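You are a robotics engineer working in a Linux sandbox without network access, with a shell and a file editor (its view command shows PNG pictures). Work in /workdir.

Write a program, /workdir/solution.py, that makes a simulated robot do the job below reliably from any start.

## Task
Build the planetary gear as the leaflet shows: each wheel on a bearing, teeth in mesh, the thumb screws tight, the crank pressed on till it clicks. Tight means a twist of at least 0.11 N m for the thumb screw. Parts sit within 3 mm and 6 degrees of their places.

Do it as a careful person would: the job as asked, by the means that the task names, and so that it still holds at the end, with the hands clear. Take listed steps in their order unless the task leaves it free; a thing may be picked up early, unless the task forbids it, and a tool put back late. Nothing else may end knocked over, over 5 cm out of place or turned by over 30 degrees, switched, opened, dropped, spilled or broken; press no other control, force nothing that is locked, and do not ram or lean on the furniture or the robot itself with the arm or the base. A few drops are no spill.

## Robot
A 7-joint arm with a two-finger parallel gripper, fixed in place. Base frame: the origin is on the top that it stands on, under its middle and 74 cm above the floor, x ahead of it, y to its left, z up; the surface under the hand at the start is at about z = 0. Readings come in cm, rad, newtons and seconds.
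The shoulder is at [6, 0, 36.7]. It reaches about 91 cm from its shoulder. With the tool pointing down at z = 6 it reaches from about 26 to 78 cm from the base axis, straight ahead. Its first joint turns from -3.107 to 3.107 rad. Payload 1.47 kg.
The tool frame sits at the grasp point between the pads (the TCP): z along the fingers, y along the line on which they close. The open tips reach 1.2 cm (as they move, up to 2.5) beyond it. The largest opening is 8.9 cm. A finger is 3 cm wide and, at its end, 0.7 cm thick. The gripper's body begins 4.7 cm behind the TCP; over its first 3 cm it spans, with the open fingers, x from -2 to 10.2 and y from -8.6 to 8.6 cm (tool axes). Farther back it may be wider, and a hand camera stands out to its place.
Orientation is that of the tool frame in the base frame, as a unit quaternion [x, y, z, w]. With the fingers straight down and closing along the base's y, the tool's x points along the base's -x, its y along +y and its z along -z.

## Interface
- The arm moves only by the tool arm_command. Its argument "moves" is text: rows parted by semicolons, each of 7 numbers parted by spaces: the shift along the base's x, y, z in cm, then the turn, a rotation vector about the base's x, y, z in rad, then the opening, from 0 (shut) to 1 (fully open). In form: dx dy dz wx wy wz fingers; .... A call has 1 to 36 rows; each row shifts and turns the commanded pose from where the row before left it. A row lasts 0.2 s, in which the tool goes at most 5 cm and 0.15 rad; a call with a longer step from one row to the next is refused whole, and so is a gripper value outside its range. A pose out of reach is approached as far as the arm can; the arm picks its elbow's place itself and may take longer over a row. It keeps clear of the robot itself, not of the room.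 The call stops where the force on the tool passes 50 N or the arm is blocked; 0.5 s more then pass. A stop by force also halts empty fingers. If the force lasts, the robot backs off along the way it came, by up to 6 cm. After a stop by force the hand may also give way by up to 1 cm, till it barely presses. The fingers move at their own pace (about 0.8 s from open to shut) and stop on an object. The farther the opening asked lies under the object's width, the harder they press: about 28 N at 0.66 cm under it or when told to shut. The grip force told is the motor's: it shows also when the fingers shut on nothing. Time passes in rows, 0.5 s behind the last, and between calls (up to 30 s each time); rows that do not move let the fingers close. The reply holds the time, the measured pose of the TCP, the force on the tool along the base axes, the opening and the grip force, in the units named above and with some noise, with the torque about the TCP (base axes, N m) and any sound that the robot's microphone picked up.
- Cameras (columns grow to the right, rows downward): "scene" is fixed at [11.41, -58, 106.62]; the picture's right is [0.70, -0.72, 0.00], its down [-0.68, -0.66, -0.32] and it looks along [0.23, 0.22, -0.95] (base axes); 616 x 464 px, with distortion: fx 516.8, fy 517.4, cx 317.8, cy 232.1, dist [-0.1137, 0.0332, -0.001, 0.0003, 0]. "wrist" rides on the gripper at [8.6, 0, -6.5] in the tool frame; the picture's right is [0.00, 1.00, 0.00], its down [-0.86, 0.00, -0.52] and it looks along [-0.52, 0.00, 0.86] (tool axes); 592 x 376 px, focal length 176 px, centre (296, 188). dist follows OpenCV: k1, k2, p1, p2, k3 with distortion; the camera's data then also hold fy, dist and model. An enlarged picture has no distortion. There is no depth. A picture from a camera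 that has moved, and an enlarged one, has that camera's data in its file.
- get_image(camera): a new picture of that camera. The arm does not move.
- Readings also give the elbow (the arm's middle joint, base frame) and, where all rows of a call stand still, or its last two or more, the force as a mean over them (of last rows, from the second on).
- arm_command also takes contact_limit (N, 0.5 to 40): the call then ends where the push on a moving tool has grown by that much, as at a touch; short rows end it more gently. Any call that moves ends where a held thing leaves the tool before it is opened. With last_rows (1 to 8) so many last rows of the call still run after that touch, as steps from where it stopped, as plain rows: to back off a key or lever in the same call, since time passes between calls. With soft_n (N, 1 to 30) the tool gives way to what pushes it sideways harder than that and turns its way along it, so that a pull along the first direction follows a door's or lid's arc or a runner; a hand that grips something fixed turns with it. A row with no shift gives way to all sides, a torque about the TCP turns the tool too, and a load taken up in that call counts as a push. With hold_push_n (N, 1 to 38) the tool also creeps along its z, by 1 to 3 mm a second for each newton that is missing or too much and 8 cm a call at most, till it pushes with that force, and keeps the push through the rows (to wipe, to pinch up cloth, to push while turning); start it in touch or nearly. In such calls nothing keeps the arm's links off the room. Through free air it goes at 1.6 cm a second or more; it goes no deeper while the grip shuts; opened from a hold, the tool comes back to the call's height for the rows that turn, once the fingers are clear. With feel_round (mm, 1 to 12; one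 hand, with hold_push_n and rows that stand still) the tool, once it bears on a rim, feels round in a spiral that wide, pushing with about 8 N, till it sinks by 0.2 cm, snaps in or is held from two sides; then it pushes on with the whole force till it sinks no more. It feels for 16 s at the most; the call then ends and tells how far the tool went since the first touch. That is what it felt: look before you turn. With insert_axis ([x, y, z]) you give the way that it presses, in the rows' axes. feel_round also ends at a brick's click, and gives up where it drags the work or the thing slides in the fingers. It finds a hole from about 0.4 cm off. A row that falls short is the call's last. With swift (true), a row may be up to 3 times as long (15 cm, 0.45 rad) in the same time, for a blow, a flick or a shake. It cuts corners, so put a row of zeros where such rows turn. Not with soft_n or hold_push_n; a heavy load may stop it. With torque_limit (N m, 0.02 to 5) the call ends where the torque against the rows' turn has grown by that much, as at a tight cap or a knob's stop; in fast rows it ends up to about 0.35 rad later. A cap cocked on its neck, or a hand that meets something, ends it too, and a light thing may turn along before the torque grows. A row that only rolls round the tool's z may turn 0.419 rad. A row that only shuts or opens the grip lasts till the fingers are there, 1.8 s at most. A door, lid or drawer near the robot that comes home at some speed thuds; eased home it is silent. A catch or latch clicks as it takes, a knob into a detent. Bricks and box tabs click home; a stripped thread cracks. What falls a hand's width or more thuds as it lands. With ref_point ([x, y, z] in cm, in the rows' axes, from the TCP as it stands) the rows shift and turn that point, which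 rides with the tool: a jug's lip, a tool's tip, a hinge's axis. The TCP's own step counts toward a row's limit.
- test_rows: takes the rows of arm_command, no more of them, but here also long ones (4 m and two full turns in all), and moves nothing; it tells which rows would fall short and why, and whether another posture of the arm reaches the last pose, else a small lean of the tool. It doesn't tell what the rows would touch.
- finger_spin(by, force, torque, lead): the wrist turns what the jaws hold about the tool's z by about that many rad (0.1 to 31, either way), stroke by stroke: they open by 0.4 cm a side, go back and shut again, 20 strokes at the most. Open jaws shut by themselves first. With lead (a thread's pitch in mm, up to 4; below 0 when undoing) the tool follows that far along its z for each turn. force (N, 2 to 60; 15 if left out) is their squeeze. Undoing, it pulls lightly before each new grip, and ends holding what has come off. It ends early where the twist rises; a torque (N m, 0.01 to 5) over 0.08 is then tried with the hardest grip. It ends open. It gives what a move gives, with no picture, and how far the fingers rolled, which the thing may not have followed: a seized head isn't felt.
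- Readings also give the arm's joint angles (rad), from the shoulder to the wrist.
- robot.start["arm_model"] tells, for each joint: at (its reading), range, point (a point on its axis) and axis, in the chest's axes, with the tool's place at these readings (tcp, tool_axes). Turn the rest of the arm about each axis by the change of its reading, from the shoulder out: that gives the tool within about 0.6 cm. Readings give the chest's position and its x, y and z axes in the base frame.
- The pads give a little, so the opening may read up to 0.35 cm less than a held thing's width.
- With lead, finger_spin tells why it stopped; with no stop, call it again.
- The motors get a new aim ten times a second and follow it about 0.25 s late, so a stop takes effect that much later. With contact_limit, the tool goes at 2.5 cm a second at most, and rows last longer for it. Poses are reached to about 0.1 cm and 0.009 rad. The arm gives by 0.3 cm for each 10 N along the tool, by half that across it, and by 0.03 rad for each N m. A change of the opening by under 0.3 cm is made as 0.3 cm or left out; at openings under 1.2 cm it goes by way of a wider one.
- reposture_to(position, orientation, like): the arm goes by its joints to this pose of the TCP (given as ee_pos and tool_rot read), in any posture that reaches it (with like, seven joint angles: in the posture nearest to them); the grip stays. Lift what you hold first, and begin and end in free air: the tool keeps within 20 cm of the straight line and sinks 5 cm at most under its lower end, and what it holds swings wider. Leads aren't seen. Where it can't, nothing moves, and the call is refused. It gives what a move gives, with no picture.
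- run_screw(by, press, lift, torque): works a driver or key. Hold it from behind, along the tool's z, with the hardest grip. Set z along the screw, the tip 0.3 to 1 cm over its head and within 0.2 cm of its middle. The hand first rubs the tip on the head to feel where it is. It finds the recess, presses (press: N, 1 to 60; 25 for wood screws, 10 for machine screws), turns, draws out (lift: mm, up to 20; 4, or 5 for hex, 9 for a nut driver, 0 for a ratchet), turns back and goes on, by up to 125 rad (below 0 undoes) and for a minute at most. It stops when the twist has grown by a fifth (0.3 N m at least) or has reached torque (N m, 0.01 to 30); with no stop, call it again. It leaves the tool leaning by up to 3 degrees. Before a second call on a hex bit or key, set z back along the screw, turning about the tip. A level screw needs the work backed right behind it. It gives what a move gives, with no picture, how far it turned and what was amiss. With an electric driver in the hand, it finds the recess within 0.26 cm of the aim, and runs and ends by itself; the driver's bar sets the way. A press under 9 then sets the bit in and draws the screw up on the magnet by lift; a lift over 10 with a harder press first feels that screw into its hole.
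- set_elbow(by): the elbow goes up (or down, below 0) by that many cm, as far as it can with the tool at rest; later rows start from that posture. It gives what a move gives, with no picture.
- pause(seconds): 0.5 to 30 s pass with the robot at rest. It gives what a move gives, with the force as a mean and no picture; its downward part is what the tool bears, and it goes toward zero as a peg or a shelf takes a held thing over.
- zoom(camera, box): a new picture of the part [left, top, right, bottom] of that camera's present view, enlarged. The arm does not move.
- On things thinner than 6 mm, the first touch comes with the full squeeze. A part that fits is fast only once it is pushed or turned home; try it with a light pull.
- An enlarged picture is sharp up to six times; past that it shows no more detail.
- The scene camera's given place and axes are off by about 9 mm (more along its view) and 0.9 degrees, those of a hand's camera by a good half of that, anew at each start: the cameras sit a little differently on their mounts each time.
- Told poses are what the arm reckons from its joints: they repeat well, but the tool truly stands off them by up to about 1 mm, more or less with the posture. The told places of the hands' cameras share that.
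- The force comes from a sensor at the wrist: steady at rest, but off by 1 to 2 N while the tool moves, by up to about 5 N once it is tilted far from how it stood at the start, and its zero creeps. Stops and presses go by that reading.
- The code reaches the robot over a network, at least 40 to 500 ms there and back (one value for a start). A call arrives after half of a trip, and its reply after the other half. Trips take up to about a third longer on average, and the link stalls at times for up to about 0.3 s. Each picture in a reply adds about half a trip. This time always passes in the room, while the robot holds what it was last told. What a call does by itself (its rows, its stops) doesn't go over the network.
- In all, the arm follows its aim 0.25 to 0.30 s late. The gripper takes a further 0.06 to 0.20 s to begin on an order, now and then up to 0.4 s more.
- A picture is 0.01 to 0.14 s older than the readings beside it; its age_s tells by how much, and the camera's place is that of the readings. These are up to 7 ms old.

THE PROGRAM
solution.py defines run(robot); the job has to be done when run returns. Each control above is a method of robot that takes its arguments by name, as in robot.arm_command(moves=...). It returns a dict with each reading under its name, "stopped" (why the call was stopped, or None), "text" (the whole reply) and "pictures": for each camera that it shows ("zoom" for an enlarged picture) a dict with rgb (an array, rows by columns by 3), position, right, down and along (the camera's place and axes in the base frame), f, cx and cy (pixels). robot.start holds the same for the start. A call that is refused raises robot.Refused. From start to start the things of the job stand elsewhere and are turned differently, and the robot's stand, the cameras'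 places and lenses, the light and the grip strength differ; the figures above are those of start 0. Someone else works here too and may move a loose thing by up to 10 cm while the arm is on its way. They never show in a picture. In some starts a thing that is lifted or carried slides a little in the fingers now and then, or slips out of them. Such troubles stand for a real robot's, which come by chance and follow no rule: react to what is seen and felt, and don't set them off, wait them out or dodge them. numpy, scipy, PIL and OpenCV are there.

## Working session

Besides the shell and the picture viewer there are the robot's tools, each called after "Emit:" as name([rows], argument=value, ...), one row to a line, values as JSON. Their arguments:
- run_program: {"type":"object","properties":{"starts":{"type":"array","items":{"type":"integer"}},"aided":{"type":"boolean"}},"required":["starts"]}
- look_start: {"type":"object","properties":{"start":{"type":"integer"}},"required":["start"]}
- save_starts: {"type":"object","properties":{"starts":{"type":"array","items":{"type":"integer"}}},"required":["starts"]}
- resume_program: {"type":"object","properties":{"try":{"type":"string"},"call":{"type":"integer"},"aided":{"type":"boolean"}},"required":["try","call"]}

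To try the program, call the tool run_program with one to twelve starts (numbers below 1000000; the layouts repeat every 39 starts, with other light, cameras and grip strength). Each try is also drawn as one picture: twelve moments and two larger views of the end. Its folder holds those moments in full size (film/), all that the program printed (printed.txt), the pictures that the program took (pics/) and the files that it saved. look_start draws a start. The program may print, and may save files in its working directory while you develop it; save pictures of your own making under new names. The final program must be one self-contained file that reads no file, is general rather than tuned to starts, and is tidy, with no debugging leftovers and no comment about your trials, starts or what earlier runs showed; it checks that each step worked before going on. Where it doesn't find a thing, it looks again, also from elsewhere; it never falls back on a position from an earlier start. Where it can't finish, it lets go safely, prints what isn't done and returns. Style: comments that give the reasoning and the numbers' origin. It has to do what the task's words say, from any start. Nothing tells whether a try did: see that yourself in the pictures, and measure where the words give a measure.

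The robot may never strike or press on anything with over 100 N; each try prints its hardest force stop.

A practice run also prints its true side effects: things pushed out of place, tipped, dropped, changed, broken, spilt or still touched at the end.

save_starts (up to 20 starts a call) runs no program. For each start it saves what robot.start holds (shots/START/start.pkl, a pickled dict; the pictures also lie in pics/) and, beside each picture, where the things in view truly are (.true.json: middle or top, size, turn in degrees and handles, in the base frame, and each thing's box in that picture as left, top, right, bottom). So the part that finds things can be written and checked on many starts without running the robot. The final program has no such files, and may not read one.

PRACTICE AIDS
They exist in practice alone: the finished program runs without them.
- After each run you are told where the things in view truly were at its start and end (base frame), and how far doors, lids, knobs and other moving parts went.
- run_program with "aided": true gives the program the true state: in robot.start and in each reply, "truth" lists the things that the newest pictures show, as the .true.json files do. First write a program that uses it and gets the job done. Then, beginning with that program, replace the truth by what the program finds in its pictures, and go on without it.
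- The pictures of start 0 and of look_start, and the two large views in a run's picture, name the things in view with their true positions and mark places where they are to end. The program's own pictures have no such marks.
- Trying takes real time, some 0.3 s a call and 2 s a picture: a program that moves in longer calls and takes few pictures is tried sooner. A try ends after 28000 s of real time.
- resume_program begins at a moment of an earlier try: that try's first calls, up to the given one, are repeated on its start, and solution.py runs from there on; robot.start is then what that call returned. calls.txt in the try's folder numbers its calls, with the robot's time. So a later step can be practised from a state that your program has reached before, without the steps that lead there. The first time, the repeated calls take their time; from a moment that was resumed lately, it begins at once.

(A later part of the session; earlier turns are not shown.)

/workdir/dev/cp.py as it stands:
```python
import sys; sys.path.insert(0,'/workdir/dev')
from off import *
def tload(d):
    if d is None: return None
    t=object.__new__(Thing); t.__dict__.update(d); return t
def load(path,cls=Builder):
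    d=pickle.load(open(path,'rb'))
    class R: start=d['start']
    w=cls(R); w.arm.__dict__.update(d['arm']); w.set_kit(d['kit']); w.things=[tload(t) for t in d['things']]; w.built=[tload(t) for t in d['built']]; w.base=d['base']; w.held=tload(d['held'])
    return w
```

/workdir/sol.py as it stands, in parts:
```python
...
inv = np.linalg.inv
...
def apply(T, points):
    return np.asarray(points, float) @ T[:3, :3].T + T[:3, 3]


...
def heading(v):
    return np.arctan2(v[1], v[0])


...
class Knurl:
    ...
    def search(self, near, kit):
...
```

```bash
cd /workdir; cat src/46_survey.py; cat src/47_measure.py
```

```text
# ---------------------------------------------------------------- finding the loose parts

class Thing:
    """Something loose: a part whose pose has been measured, or as yet only a patch in the survey."""

    def __init__(self, kind, pose, solid=None, merit=1.0):
        self.kind, self.pose, self.merit = kind, pose, merit
        self.measured = solid is None
        self.solid = SOLIDS[kind] if solid is None else solid

    @property
    def points(self):
        return apply(self.pose, np.vstack(self.solid))

    def distance(self, point):
        """How far a point lies outside the thing as seen from above; negative within it."""
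        hull = cv2.convexHull(self.points[:, :2].astype(np.float32))
        return -cv2.pointPolygonTest(hull, (float(point[0]), float(point[1])), True)

    @property
    def middle(self):
        points = self.points
        return (points.min(0) + points.max(0)) / 2


# One enlarged picture of a tile resolves 0.7 mm, a third of the pitch of a screw's knurl.
TILES = [(x, x + 16, y, y + 22) for y, xs in ((-25, (-37, -21, -5, 11, 27)), (-3, (27, 11, -5, -21, -37)))
         for x in xs]
# The table beyond those, where a dropped part may roll to.
OUTER_TILES = [(x, x + 16, y, y + 22) for x in (-53, 43) for y in (-25, -3)]
# Area of a part seen from above in cm2, and the greatest height that it may reach.
PATCHES = {"planet": (9.5, 3.2), "spacer": (1.8, 3.1), "sun": (13, 7.6), "ring": (42, 3.2),
           "carrier": (22, 2.2), "crank": (10, 3.6)}

# Built parts that show in the colour of another kind too.
ALIKE = {"planet": {"planet", "spacer"}, "spacer": {"spacer", "planet", "carrier", "sun"},
         "carrier": {"carrier", "spacer"}}


def disc(radius):
    return cv2.getStructuringElement(cv2.MORPH_ELLIPSE, (2 * int(radius) + 1,) * 2)


def saturation(rgb):
    return 1 - (rgb.min(-1) + 10) / (rgb.max(-1) + 10)


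class Survey:
    """Maps of the table, in the kit frame, of the parts' colours and of fine grey detail."""

    BOX, CELL, LEVEL = (-53, 59, -25, 19), 1 / 16, 1.6

    def __init__(self, kit):
        self.kit = kit
        self.grid = plane_grid(self.BOX, self.LEVEL, self.CELL)
        self.maps = {name: np.zeros(self.grid.shape[:2], np.float32)
                     for name in (*PATCHES, "stripes", "seal")}
        self.foot = np.full(self.grid.shape[1], LEAFLET_FOOT[0])   # y of the leaflets' lower edge

    def furniture(self, view):
        """Where the picture shows the mat's own fittings and edges, or the robot's stand."""
        pieces = edges_of(MAT, 0, MAT_TOP) + [block(LABEL, MAT_TOP, MAT_TOP), block(RACK, MAT_TOP, 1.15),
                                              block((-50, 55, -35, TABLE_EDGE), 0, 0)]
        pieces += [cylinder(RACK_BOSS, MAT_TOP, RACK_TOP, at) for at in RACK_SOCKETS]
        pieces += PEGS
        mask = silhouette(view, self.kit, pieces)
        stand = box_points(*STAND, 3)
        stand = stand[(stand - view.eye) @ view.camera[:3, 2] > 3]
        return mask | silhouette(view, np.eye(4), [stand]) if len(stand) > 2 else mask

    def add(self, tile, view, base, built):
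        """Enters a tile, leaving out the base plate's edges and pins and the parts built on it."""
        box = np.array(tile) + [-2, 2, -2, 2]
        flat = functools.partial(view.from_above, frame=self.kit, box=box, z=self.LEVEL, cell=self.CELL)
        gear = silhouette(view, base, edges_of(PLATE, MAT_TOP, PLATE_TOP) + SOLIDS["base"][1:])
        parts = [(part.kind, silhouette(view, base @ part.pose, part.solid)) for part in built]
        light, known = flat(view.light)
        margin = int(2 / self.CELL)
        column, row = ((np.array(tile[::2]) - self.BOX[::2]) / self.CELL).astype(int)
        columns = slice(column, column + known.shape[1] - 2 * margin)
        if tile[3] > LEAFLET_FOOT[0]:
            self.foot[columns] = self.first_line(view, tile)
        on_leaflet = plane_grid(box, 0, self.CELL)[..., 1] - np.pad(self.foot[columns], margin, "edge")
        known &= on_leaflet < 0.5

        def clear_of(*masks):
            return known & (cv2.dilate(flat(sum(masks, 0 * gear))[0], disc(0.3 / self.CELL)) == 0)

        layers = {kind: flat(colourfulness(view.rgb, kind))[0]
                  * clear_of(*(mask for other, mask in parts if other in ALIKE.get(kind, {kind})))
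                  for kind in PATCHES}
        built_on = list(map(second, parts))
        free = clear_of(gear, self.furniture(view), saturation(view.rgb) > 0.3, *built_on) & (on_leaflet < -0.9)
        layers["stripes"] = knurl(light, 1 / self.CELL, free.astype(np.float32)) * clear_of(*built_on)
        layers["seal"] = seal(light, 1 / self.CELL) * clear_of(*built_on)
        for name, layer in layers.items():
            layer = layer[margin:-margin, margin:-margin]
            self.maps[name][row:row + len(layer), columns] = layer

    def first_line(self, view, tile):
        """For each column of a tile, the y at which the bare table behind the mat ends at a line
        that is longer than any small part. The leaflets stand up to 10 degrees askew."""
        box, half = (tile[0] - 3, tile[1] + 3, LEAFLET_FOOT[0] - 1, LEAFLET_FOOT[1]), int(3 / self.CELL)
        rgb, known = view.from_above(view.rgb, self.kit, box, 0, self.CELL)
        steps = abs(np.gradient(cv2.GaussianBlur(log_light(rgb), (0, 0), 1.2), axis=0))
        steps *= cv2.dilate(saturation(rgb), disc(0.5 / self.CELL)) < 0.4   # a leaflet's margin is white
        marked = cv2.dilate(((steps > 0.012) | ~known).astype(np.float32), np.ones((3, 1)))
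        lined = np.zeros(known.shape, bool)
        for rise in np.arange(-0.18, 0.19, 0.03) * half:
            line = cv2.line(np.zeros((2 * half + 1,) * 2, np.float32), (0, int(half - rise)), (2 * half, int(half + rise)), 1)
            lined |= cv2.filter2D(marked, -1, line / line.sum()) > 0.8
        lined[-1] = True
        return np.maximum(box[2] + self.CELL * lined.argmax(0)[half:-half], LEAFLET_FOOT[0])

    def leaflet_foot(self, x):
        """The foot at each x; the leaflets' corners and leaning sides count for what is beside them."""
        columns = self.grid[0, ::4, 0]
        return (self.foot[::4] + 1.5 * np.maximum(abs(x[:, None] - columns) - 3, 0)).min(1)

    def patch(self, kind, outline, height, merit):
        middle = outline.mean(0) * [1, 1, 0]
        if middle[0] > MAT[1] + 4.5 or middle[1] > MAT[3] + 3:
            # The sheets behind the mat and the row of spares beside it have like colours.
            merit, height = 0.2 * min(merit, 1), min(height, 3.0)
        elif kind == "crank":   # its black knob may stick out to either side
            outline = (outline[:, None] + polar(2.8, angles(8))).reshape(-1, 3)
        return Thing(kind, self.kit @ shift(middle), [prism(outline - middle, 0, height)], merit)

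    def things(self):
        found = []
        for kind, (area, height) in PATCHES.items():
            mask = cv2.morphologyEx((self.maps[kind] > 0.33).astype(np.uint8), cv2.MORPH_CLOSE, disc(2))
            count, labels, stats, _ = cv2.connectedComponentsWithStats(mask)
            for label in range(1, count):
                share = stats[label, cv2.CC_STAT_AREA] * self.CELL ** 2 / area
                if (share > 0.3 or share * area > 3) and (kind != "spacer" or share < 2.7):
                    points = self.grid[labels == label].astype(np.float32)
                    hull = points[cv2.convexHull(points[:, :2].copy(), returnPoints=False).ravel()]
                    found.append(self.patch(kind, hull, height, min(share, 1 / share)))
        bearings = self.peaks("bearing", "seal", 0.57)
        return found + bearings + self.peaks("screw", "stripes", 0.021, bearings)

    def peaks(self, kind, name, least, taken=()):
        """Patches of a steel part where a map is highest, apart from each other and those taken."""
        score, found = self.maps[name], []
        peaks = np.argwhere((score == cv2.dilate(score, np.ones((15, 15)))) & (score > least))
        patches = [self.patch(kind, self.grid[at] + polar(1.25, angles(12)), 2.8, score[at] / least)
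                   for at in map(tuple, peaks)]
        for patch in sorted(patches, key=lambda patch: -patch.merit):
            if all(norm((patch.pose - other.pose)[:2, 3]) > 1.8 for other in (*found, *taken)):
                found.append(patch)
        return found[:12]

    def glints(self, kind, near):
        """Whatever else glints on the table, the nearest first: a steel part that has fallen and
        lies askew or close to something shows only faintly."""
        faint = [patch for patch in self.peaks(kind, "stripes", 0.01) if patch.merit > 0.3]
        return sorted(faint, key=lambda patch: norm((patch.middle - apply(self.kit, near))[:2]))


def knurl(light, scale, free=1.0):
    """How densely light and dark lines lie side by side; a lone edge gives little."""
    lines = cv2.GaussianBlur(light, (0, 0), 0.03 * scale) - cv2.GaussianBlur(light, (0, 0), 0.1 * scale)
    return cv2.GaussianBlur(np.minimum(abs(lines), 0.06) * free, (0, 0), 0.45 * scale)


def seal(light, scale):
    """Likeness to the face of a bearing: a dark seal between two steel rings."""
    radius = norm(plane_grid((-1.1, 1.11, -1.1, 1.11), 0, 1 / scale), axis=-1)
    dark = (radius > SEAL[0]) & (radius < SEAL[1])
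    steel = (radius > 0.4) & (radius < 1.08) & ~dark
    area = (dark | steel).astype(np.float32)
    pattern = (steel / steel.sum() - dark / dark.sum()).astype(np.float32)
    mean, square = (cv2.filter2D(image, -1, area / area.sum()) for image in (light, light ** 2))
    return cv2.filter2D(light, -1, pattern) / (2 * np.sqrt(np.maximum(square - mean ** 2, 0)) + 0.05)


# ---------------------------------------------------------------- measuring a part's pose

LYING = turn(PI / 2 * Y)
SUN_LEAN = 1.83   # of its axis from the vertical, when it has fallen over
# How a part can rest: turns of its frame, and how many headings of each differ.
TILTS = [turn(polar(0.27, a)) for a in angles(6)]
RESTS = {
    "planet": [T @ turn(a * Z) for T in [np.eye(4)] + TILTS for a in angles(3, PI / 6)]
              + [turn(a * Z) @ LYING @ turn(PI / 12 * Z) for a in angles(8, PI)],
    "sun": [T @ turn(a * Z) for T in [np.eye(4)] + TILTS for a in angles(3, PI / 6)]
           + [turn(a * Z) @ turn(SUN_LEAN * Y) @ turn(PI / 12 * Z) for a in angles(16)],
    "ring": [np.eye(4)],
    "carrier": [turn(a * Z) for a in angles(12, 2 * PI / 3)],
    "spacer": [np.eye(4)] + [turn(a * Z) @ LYING for a in angles(12, PI)],
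    "screw": [np.eye(4), DOWN] + [turn(a * Z) @ turn(lean * Y) for a in angles(30) for lean in (PI / 2, 1.12)],
    "crank": [turn(a * Z) @ turn(roll * X) for a in angles(30) for roll in (0, PI / 2)],
}


def floors_near(kit, point, margin):
    """The heights of what a thing within `margin` of the point may lie on: table, mat or plate."""
    at = apply(inv(kit), point)
    floors = {0.0: not inside(MAT, at, -margin), MAT_TOP: inside(MAT, at, margin), PLATE_TOP: inside(PLATE, at, margin + 1)}
    return kit[2, 3] + np.array([height for height, there in floors.items() if there])


def blob(view, kind, point, reach):
    """The mask of the largest patch of a part's colour within `reach` of a point, or None. For the
    crank it holds all of them, as its knob can cut it in two."""
    scale, mask = view.scale(point), (colourfulness(view.rgb, kind) > 0.33) & (1 - view.cover)
    mask = cv2.morphologyEx(cv2.morphologyEx(mask, cv2.MORPH_CLOSE, disc(0.08 * scale)), cv2.MORPH_OPEN, disc(0.09 * scale))
    _, labels = cv2.connectedComponents(mask)
    near = cv2.circle(np.zeros_like(mask), tuple(int(v) for v in view.project(point)), int(reach * scale), 1, -1)
    counts = np.bincount(labels[(near & mask) > 0], minlength=1)
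    if counts.max() < 0.3 * scale ** 2:
        return None
    mask = np.isin(labels, counts.nonzero() if kind == "crank" else counts.argmax()).astype(np.uint8)
    contours, _ = cv2.findContours(mask, cv2.RETR_EXTERNAL, cv2.CHAIN_APPROX_SIMPLE)
    return cv2.drawContours(mask, contours, -1, 1, -1) & ~view.cover


def centroid(mask):
    moments = cv2.moments(mask, binaryImage=True)
    return np.array([moments["m10"], moments["m01"]]) / max(moments["m00"], 1) + 0.5


def meeting_point(views, pixels, near):
    """Where the rays through the pixels meet; `near` settles what they leave open."""
    across = [np.eye(3) - np.outer(ray, ray) for ray in map(View.ray, views, pixels)]
    return np.linalg.solve(sum(across) + 1e-3 * np.eye(3),
                           sum(A @ view.eye for A, view in zip(across, views)) + 1e-3 * near)


def facing(view, T):
    """1 where the view looks straight at the top of a part, -1 at its underside, 0 at its side."""
    return unit(view.eye - T[:3, 3]) @ T[:3, 2]


def seal_curves(view, T):
    return joined([rim(view, T, radius, 0.7 * (facing(view, T) > 0), sign) for radius, sign in zip(SEAL, (-1, 1))])


def part_cues(kind, view):
    whole = SOLIDS[kind] if kind == "crank" else None
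    if kind == "bearing":
        cues = [(view, view.light, seal_curves, 0.05)]
    elif kind == "screw":   # it is measured by its knurl instead
        cues = []
    else:
        cues = [(view, colourfulness(view.rgb, kind), lambda v, T: outline(v, T, SHAPES[kind], -1, whole), 0.1)]
    if kind == "crank":
        cues.append((view, view.light, lambda v, T: outline(v, T, KNOB, 1, whole), 0.05))
    return [unhidden(cue, view.cover) for cue in cues]


def unhidden(cue, cover):
    """The cue without the points that a mask of nearer things covers."""
    view, image, curves, least_step = cue
    cover = cv2.dilate(cover, disc(5))

    def free_curves(view, T):
        found = curves(view, T)
        if not len(found[0]):
            return found
        free = sample(cover, view.project(apply(T, found[0]))[None])[0] == 0
        return [column[free] for column in found]

    return view, image, free_curves, least_step


def refine(cues, T, pivot, spread, reaches):
    """The pose near T that fits the cues, and the share of edges that agree with it.

    spread is how far T may be off along and about the axes of the frame `pivot`."""
    def place(x):
        return pivot @ twist(x) @ inv(pivot) @ T

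    coarse = max(1, cues[0][0].scale(T[:3, 3]) / 35)   # the models are no truer than 0.4 mm
    x, share = fit_edges(cues, place, np.zeros(6), np.array(spread, float), coarse * np.array(reaches))
    return place(x), share


def squared_up(kind, cues, T, share, floors):
    """A part that fits about as well standing or lying level does so, on what is under it."""
    axis, middle = T[:3, 2], Thing(kind, T).middle
    standing = abs(axis[2]) > 0.7
    off = swing(axis, Z * np.sign(axis[2]) if standing else unit(axis * [1, 1, 0]))
    span = np.ptp(np.vstack(SHAPES[kind]), axis=0).max()
    if norm(off) > 0.4 / span or (kind == "crank" and not standing):
        return T
    flat = about(middle, off) @ T
    above = min(Thing(kind, flat).points[:, 2].min() - floors, key=abs)
    if abs(above) < 0.45:   # the arm's own reckoning may be off by a millimetre
        flat = shift(0, 0, np.clip(above, -0.08, 0.08) - above) @ flat
    flat, flat_share = refine(cues, flat, shift(middle), (0.3, 0.3, 0.003, 1e-4, 1e-4, 0.1), (6, 4, 3, 2))
    return flat if flat_share > share - 0.2 else T


def ring_phase(views, T):
    """The ring's pose with a tooth along x: their ridges are light, the gaps between them dark."""
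    around = angles(720)
    ridges = apply(T, polar(np.array([[5.45], [5.6]]), around[None] + np.zeros((2, 1)), 1.5))
    total = 0
    for view in views:
        pixels = view.project(ridges)
        blue = sample(view.rgb[..., 2] - view.rgb[..., 0], pixels)
        seen = view.holds(pixels)
        total += ((blue - blue[seen].mean()) * seen * np.exp(36j * around)).sum()
    return T @ turn(np.angle(total) / 36 * Z)


def planet_way_up(views, T):
    """A planet's outline is the same from both faces, but the rim of its pocket shows only on its
    underside, with a step of about 0.3; the top is blank there."""
    def pocket_shows(view, S):
        points, normals, _ = rim(view, S, PLANET_POCKET, 0, 0)
        step = find_edges(view.light, view.project(apply(S, points)), normals, 3, 0)[1].mean()
        return (min(step, 0.22) - 0.11) * max(-facing(view, S @ shift(0, 0, 0.7)), 0)

    return max(T, T @ about((0, 0, 0.7), PI * X), key=lambda S: sum(pocket_shows(view, S) for view in views))


def knob_side(views, T):
    """A lying crank's green outline is the same from both faces; its knob is where it is dark."""
    def brightness(S):
        masks = [silhouette(view, S, KNOB) for view in views]
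        return sum((view.light * mask).sum() / max(mask.sum(), 1) for view, mask in zip(views, masks))

    return T if T[2, 2] > 0.7 else min(T, T @ about((0, 0, 0.635), PI * X), key=brightness)


def bearing_poses(views, near):
    pixels = []
    for view in views:
        box, z = (near[0] - 3, near[0] + 3, near[1] - 3, near[1] + 3), 1.6
        score = seal(view.from_above(view.light, np.eye(4), box, z, 0.04)[0], 25)
        pixels.append(view.project(plane_grid(box, z, 0.04).reshape(-1, 3)[score.argmax()]))
    return [(1.0, shift(meeting_point(views, pixels, near) - 0.7 * Z))]


def tilted_bearing(views, near, kit):
    """Like measure, for a bearing that leans on something or stands on its rim. The views are
    from all round it, so that some of them show a seal."""
    offsets = plane_grid((-1.5, 1.51, -1.5, 1.51), 0, 0.1).reshape(-1, 3)
    marks = np.vstack([polar(radius, angles(20)) for radius in (0.5, np.mean(SEAL), 1.0)])
    weights, tries = np.repeat([0.5, -1, 0.5], 20) / 20, []
    for floor, tilt, a in itertools.product(floors_near(kit, near, 2.0), (0.35, 0.75, 1.15, 1.5), angles(14)):
        T = shift(*near[:2], floor + 1.1 * np.sin(tilt) + 0.35 * np.cos(tilt)) @ turn(polar(tilt, a)) @ shift(0, 0, -0.35)
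        showing, scores = [view for view in views if abs(facing(view, T)) > 0.35], np.zeros(len(offsets))
        for view in showing:
            light = sample(view.light, view.project(apply(T, marks + 0.7 * (facing(view, T) > 0) * Z) + offsets[:, None]))
            scores += light @ weights / (2 * light.std(1) + 0.05) / (len(showing) + 0.5)
        tries.append((scores.max(), shift(offsets[scores.argmax()]) @ T))
    fits = []
    for _, T in sorted(tries, key=first, reverse=True)[:6]:
        cues = [cue for view in views if abs(facing(view, T)) > 0.35 for cue in part_cues("bearing", view)]
        if len(cues) > 1:
            fits.append(refine(cues, T, shift(T[:3, 3]), (0.3, 0.3, 0.4, 0.25, 0.25, 0.25), (9, 6, 4, 3, 2, 2)))
    return max(fits, key=second, default=(None, 0.0))


def rough_poses(kind, views, near):
    """The few poses whose silhouettes cover the part's patches best, each with that share."""
    pieces, zoom = SHAPES[kind], 0.25
    reach = norm(np.ptp(np.vstack(pieces), axis=0)[:2]) / 2.5 + 0.5
    masks = [blob(view, kind, near, reach) for view in views]
    if any(mask is None for mask in masks):
        return []
    target = meeting_point(views, [centroid(mask) for mask in masks], near)
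    masks, covers = ([cv2.resize(mask, None, fx=zoom, fy=zoom, interpolation=cv2.INTER_AREA) for mask in group]
                     for group in (masks, [view.cover for view in views]))

    def drawn(T):
        whole = [silhouette(view, T, pieces, zoom) & ~cover for view, cover in zip(views, covers)]
        if kind == "crank" and T[2, 2] > 0.7:   # its knob hides the end of it
            return [mask & ~silhouette(view, T, KNOB, zoom) for view, mask in zip(views, whole)]
        return whole

    def centred(R):
        T = shift(target - Thing(kind, R, pieces).middle) @ R
        for _ in range(3 if np.any(covers) else 1):
            T = shift(target - meeting_point(views, [centroid(mask) / zoom for mask in drawn(T)], near)) @ T
        return np.mean([(a & b).sum() / max((a | b).sum(), 1) for a, b in zip(drawn(T), masks)]), T

    poses = []
    for best in sorted(map(centred, RESTS[kind]), key=first, reverse=True)[:3]:
        for step in (0.1, 0.1, 0.05, 0.025):
            for way in np.vstack([np.eye(3), -np.eye(3)]):
                best = max(best, centred(turn(step * way) @ best[1]), key=first)
        poses.append(best)
    return [(covered, knob_side(views, T) if kind == "crank" else T) for covered, T in poses]


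class Knurl:
    """Finds a thumb screw by its lines, as its polished steel may be as grey as the mat: the knurl
    runs along the screw, and the thread makes the shank look busy."""

    HEAD = (0, 0, 2.0)

    def __init__(self, views, near):
        self.views, self.fields = views, []
        for view in views:
            dy, dx = np.gradient(view.light)
            blurred = cv2.GaussianBlur(np.dstack([dx * dx - dy * dy, 2 * dx * dy, dx * dx + dy * dy]),
                                       (0, 0), 0.035 * view.scale(near))
            grain = 3 * np.median(blurred[..., 2]) + 3e-5
            steel = (saturation(view.rgb) < 0.4) & (view.cover == 0)
            field = blurred / (blurred[..., 2:] + grain * np.array([1, 1, 6])) * steel[..., None]
            self.fields.append(field.astype(np.float32))

    @staticmethod
    def side_marks(view, T):
        """Groups of points, each with weights for lines along the screw and for any lines."""
        front = heading(apply(inv(T), view.eye) - Knurl.HEAD)
        round_it = front + np.arcsin(np.linspace(-0.93, 0.93, 14))
        side, head, shank = polar(1, front + PI / 2), np.linspace(1.57, 2.45, 6), np.linspace(0.1, 1.1, 8)
        groups = [(polar(0.95, round_it, z), 1, 0) for z in head]
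        groups += [(polar(0.95, round_it, z), -0.8, 0) for z in (1.33, 1.43, 2.59, 2.69)]
        groups += [(np.outer([-r, r], side) + z * Z, -0.8, 0) for r in (1.08, 1.2) for z in head]
        groups += [(np.outer([-0.15, 0, 0.15], side) + z * Z, 0, 1.5) for z in shank]
        groups += [(np.outer([-0.42, 0.42], side) + z * Z, 0, -1.2) for z in shank[:5]]
        return groups + [(np.outer([-0.15, 0, 0.15], side) - 0.2 * Z, 0, -1.2)]

    # Likewise for a screw that stands on its head, with lines round it: the collar's and the tip's
    # rims are smooth, the head's is notched, and the faces between them are blank.
    END_MARKS = [(polar(radius, angles(40), z), lined, busy) for radius, z, lined, busy in (
        (0.2, 0.02, 0.5, 0.5), (0.57, 1.28, 1.6, 0), (0.76, 1.5, 0, -0.9), (SCREW_RIM, 1.5, -0.9, 2.1),
        (1.15, 1.5, 0, -1.7))]

    def pattern(self, view, T):
        """Pixels, with weights for the direction of the lines there and for their presence."""
        upturned = facing(view, T) < -0.86
        groups = self.END_MARKS if upturned else self.side_marks(view, T)
        points = np.vstack([group[0] for group in groups])
        lined, busy = np.vstack([np.tile(group[1:], (len(group[0]), 1)) for group in groups]).T
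        pixels = view.project(apply(T, points))
        way = (view.project(apply(T, points + 0.1 * (np.cross(Z, points) if upturned else Z))) - pixels) @ [1, 1j]
        doubled = -lined * (way / np.maximum(abs(way), 1e-6)) ** 2
        return pixels, np.c_[doubled.real, doubled.imag, busy] / 120

    def scores(self, T, offsets=np.zeros((1, 3))):
        total, head = 0, apply(T, self.HEAD)
        for view, field in zip(self.views, self.fields):
            pixels, expected = self.pattern(view, T)
            moves = view.project(head + offsets) - view.project(head)
            total = total + (sample(field, pixels + moves[:, None]) * expected).sum((1, 2))
        return total / len(self.views)

    def refine(self, T, pivot, spread):
        """Like refine for edges; the grade is about 0.85 for a screw in full view."""
        spread = np.array(spread, float)
        free = spread > 1e-3

        def place(x):
            six = np.zeros(6)
            six[free] = x * spread[free]
            return pivot @ twist(six) @ inv(pivot) @ T

        x = np.zeros(free.sum())
        for size in (1.0, 0.4):
            x = minimize(lambda x: 0.004 * x @ x - self.scores(place(x))[0], x, method="Nelder-Mead",
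                         options=dict(initial_simplex=x + size * np.vstack([np.eye(len(x)), 0 * x]) - 0.2 * size,
                                      xatol=0.03, fatol=5e-4)).x
        return place(x), self.scores(place(x))[0]

    def search(self, near, kit):
        offsets = plane_grid((-1.5, 1.51, -1.5, 1.51), 0, 0.15).reshape(-1, 3)
        tries = []
        for rest in RESTS["screw"]:
            for floor in floors_near(kit, near, 2.0):
                T = shift(*(near - apply(rest, self.HEAD))[:2], floor - Thing("screw", rest).points[:, 2].min()) @ rest
                scores = self.scores(T, offsets)
                T = shift(offsets[scores.argmax()]) @ T
                if floor in floors_near(kit, apply(T, self.HEAD), 0.3):
                    tries.append((scores.max(), T))
        fits = [self.refine(T, shift(apply(T, self.HEAD)), (0.15, 0.15, 0.04, 0, 0, 0.15))
                for _, T in sorted(tries, key=first, reverse=True)[:4]]
        T, grade = max(fits, key=second, default=(shift(near), 0.0))
        # It may also lie aslant, across an edge.
        aslant, better = self.refine(T, shift(apply(T, self.HEAD)), (0.1, 0.1, 0.2, 0.15, 0.15, 0.05))
        return (aslant, better) if better > grade + 0.06 else (T, grade)

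    def busiest(self, near, reach):
        """The point above a patch of the table at which the views agree most on close lines."""
        square = (near[0] - reach, near[0] + reach, near[1] - reach, near[1] + reach)
        grid = np.stack([plane_grid(square, z, 0.2).reshape(-1, 3) for z in np.arange(0.8, 9.5, 0.2)])
        busy = 0
        for view, field in zip(self.views, self.fields):
            pixels = view.project(grid)
            lines = norm(cv2.GaussianBlur(field[..., :2], (0, 0), 0.35 * view.scale(near)), axis=-1)
            busy = busy + sample(lines, pixels) * view.holds(pixels)
        return grid.reshape(-1, 3)[busy.argmax()]

    def search_askew(self, near):
        """Like search, in views from all round, for a screw at any slant and height."""
        head, tries = self.busiest(near, 2.5), []
        offsets = np.vstack([plane_grid((-0.6, 0.61, -0.6, 0.61), z, 0.2).reshape(-1, 3) for z in np.arange(-0.6, 0.61, 0.2)])
        for tilt in np.linspace(0, PI, 9):
            for a in angles(1 + int(15 * np.sin(tilt))):
                T = shift(head) @ turn(polar(tilt, a)) @ shift(-np.array(self.HEAD))
                scores = self.scores(T, offsets)
                tries.append((scores.max(), shift(offsets[scores.argmax()]) @ T))
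        fits = [self.refine(T, T @ shift(self.HEAD), (0.12, 0.12, 0.12, 0.15, 0.15, 0))
                for _, T in sorted(tries, key=first, reverse=True)[:4]]
        T, grade = max(fits, key=second)
        return T, 1.35 * grade   # some of the views show it end on or hidden


def measure(kind, views, near, kit):
    """The pose of the part of that kind near a point, and a grade up to 1 for how well it fits."""
    if kind == "screw":
        return Knurl(views, near).search(near, kit)
    cues = [cue for view in views for cue in part_cues(kind, view)]
    fits = []
    for covered, T in bearing_poses(views, near) if kind == "bearing" else rough_poses(kind, views, near):
        T, share = refine(cues, T, shift(Thing(kind, T).middle), (0.3, 0.3, 0.4, 0.15, 0.15, 0.15), (9, 6, 4, 3, 2, 2))
        fits.append(((covered + share) / 2, share, T))
    if not fits:
        return None, 0.0
    grade, share, T = max(fits, key=first)
    T = squared_up(kind, cues, T, share, floors_near(kit, near, 2.0))
    if kind == "spacer" and T[2, 2] < -0.7:   # its ends are alike
        T = T @ about((0, 0, 1.105), PI * X)
    if kind in ("ring", "planet"):
        T = (ring_phase if kind == "ring" else planet_way_up)(views, T)
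    return T, grade
```

```bash
cd /workdir; sed -n 1308,1326p runs/023_start5/log.txt | cut -c1-200; python3 - <<'E'
import sys; sys.path.insert(0,'dev')
from cp import *
import re
# where did the hand go in kit coordinates, over all calls of the full runs
for s in sorted(glob.glob('runs/020_start*')):
    w=load(s+'/cp_0.pkl')
    P=[]
    for l in open(s+'/log.txt'):
        m=re.search(r' t[\d.]+ \[([-\d. ]+)\]',l)
        if m: P.append([float(x) for x in m.group(1).split()])
    P=apply(inv(w.kit),np.array(P))
    print(s,'first',P[0],'ymax',np.sort(P[:,1])[-3:],'base',apply(inv(w.kit),(6,0,0)), 'yaw',np.degrees(heading(w.kit[:3,0])).round())
E
```

```text
1533 arm_com 9  t2486.7 [52.23 -38.93 22.5] F[0.1 0.4 -1.7] T[-0.05 -0.03 0.0] o8.87 g0.0 q[-0.7 0.6 -0.0 1.6 0.0 1.0 2.1]  
1534 zoom
# survey 1 []
1535 arm_com 11  t2490.1 [12.5 -39.74 17.57] F[-0.2 0.6 -1.5] T[-0.04 -0.07 -0.01] o8.87 g0.0 q[-0.9 0.0 -0.5 2.5 0.0 0.6 2.4]  
1536 zoom
# survey 1 []
1537 arm_com 12  t2493.6 [35.13 -62.47 17.47] F[-0.1 0.4 -1.4] T[-0.03 -0.05 -0.02] o8.87 g0.1 q[-1.0 1.0 -0.2 1.0 0.2 1.2 2.6]  
1538 zoom
# survey 1 []
1539 arm_com 3  t2496.7 [35.08 -62.56 28.4] F[-0.2 0.3 -1.5] T[-0.01 -0.07 -0.01] o8.87 g0.1 q[-1.0 0.9 -0.2 0.8 0.2 1.4 2.6]  
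1540 repostu 1  t2503.3 [35.08 -62.45 28.46] F[-0.3 0.7 -1.5] T[-0.07 -0.08 -0.01] o8.87 g0.1 q[-1.0 0.9 -0.2 0.8 0.2 1.4 -1.9]  
1541 arm_com 36  t2507.4 [56.2 -6.21 27.0] F[-0.8 -0.4 -2.1] T[0.08 -0.08 0.03] o8.87 g0.1 q[-0.3 0.3 0.1 1.9 0.1 1.1 -1.9] stops so far: 1 the hardest at 61 N | stopped in row 18: the force on the to
# TROUBLE the way was cut short: stopped in row 18: the force on the tool passed its limit at 61 N (the readings are from after the stop); the commanded pose is now the measured one
1542 arm_com 1  t2508.2 [56.06 -6.48 27.12] F[-2.5 -0.8 -7.9] T[-0.26 -0.24 0.19] o8.87 g0.1 q[-0.3 0.3 0.1 1.9 0.0 1.1 -1.9] stops so far: 1 the hardest at 61 N {'stops so far': '1 the hardest at 61 
1543 arm_com 29  t2514.7 [8.92 -33.73 28.85] F[-0.4 0.3 -1.9] T[0.0 -0.09 0.0] o8.87 g0.0 q[-1.0 -0.5 -0.4 2.6 -0.2 1.0 -0.4] stops so far: 1 the hardest at 61 N {'stops so far': '1 the hardest at 61 
1544 arm_com 19 {'contact_limit': 8} t2519.1 [8.78 -33.94 21.48] F[-0.3 0.4 -1.6] T[-0.04 -0.08 -0.01] o8.87 g0.0 q[-1.0 -0.3 -0.5 2.7 -0.2 0.8 -0.5] stops so far: 1 the hardest at 61 N {'stops so far
1545 zoom
1546 arm_com 5  t2521.1 [20.82 -45.01 21.49] F[-0.3 0.4 -1.5] T[-0.04 -0.09 0.0] o8.87 g0.0 q[-0.9 0.2 -0.4 2.2 0.1 0.8 -0.4] stops so far: 1 the hardest at 61 N {'stops so far': '1 the hardest at 61 
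1547 zoom
runs/020_start1 first [ 5.066  4.995 29.652] ymax [14.216 14.554 14.554] base [-44.15   -3.476   0.082] yaw -45.0
runs/020_start11 first [ 7.506  4.59  29.636] ymax [11.919 13.755 13.785] base [-37.465   2.082   0.056] yaw 0.0
runs/020_start14 first [ 5.487  5.346 29.64 ] ymax [13.33 13.61 16.  ] base [-42.551   7.299   0.06 ] yaw 0.0
runs/020_start42 first [-2.054  6.633 32.051] ymax [13.237 13.781 16.448] base [-42.553   7.268   0.061] yaw 0.0
runs/020_start43 first [ 3.352  3.502 29.605] ymax [12.637 13.064 13.856] base [-44.343   6.323   0.065] yaw -45.0
runs/020_start47 first [ 8.067  5.79  29.717] ymax [18.143 18.173 18.248] base [-37.326   2.166   0.107] yaw -0.0
runs/020_start48 first [ 5.302  4.655 29.713] ymax [11.981 13.586 15.782] base [-42.36    7.072   0.143] yaw -0.0
runs/020_start49 first [-8.267 25.355 31.778] ymax [10.074 15.953 25.355] base [-42.365   7.362   0.138] yaw -0.0
runs/020_start5 first [ 7.267  5.738 29.567] ymax [12.723 12.751 19.336] base [-44.233   6.447   0.057] yaw -45.0
runs/020_start57 first [ 3.888  4.276 29.658] ymax [14.528 14.973 15.051] base [-44.38    6.446   0.038] yaw -45.0
runs/020_start7 first [ 5.85   5.891 29.71 ] ymax [11.456 13.582 13.593] base [-42.428   2.234   0.08 ] yaw -0.0
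runs/020_start84 first [ 7.26   6.314 29.643] ymax [14.341 14.724 14.734] base [-42.431   2.227   0.083] yaw 0.0
```

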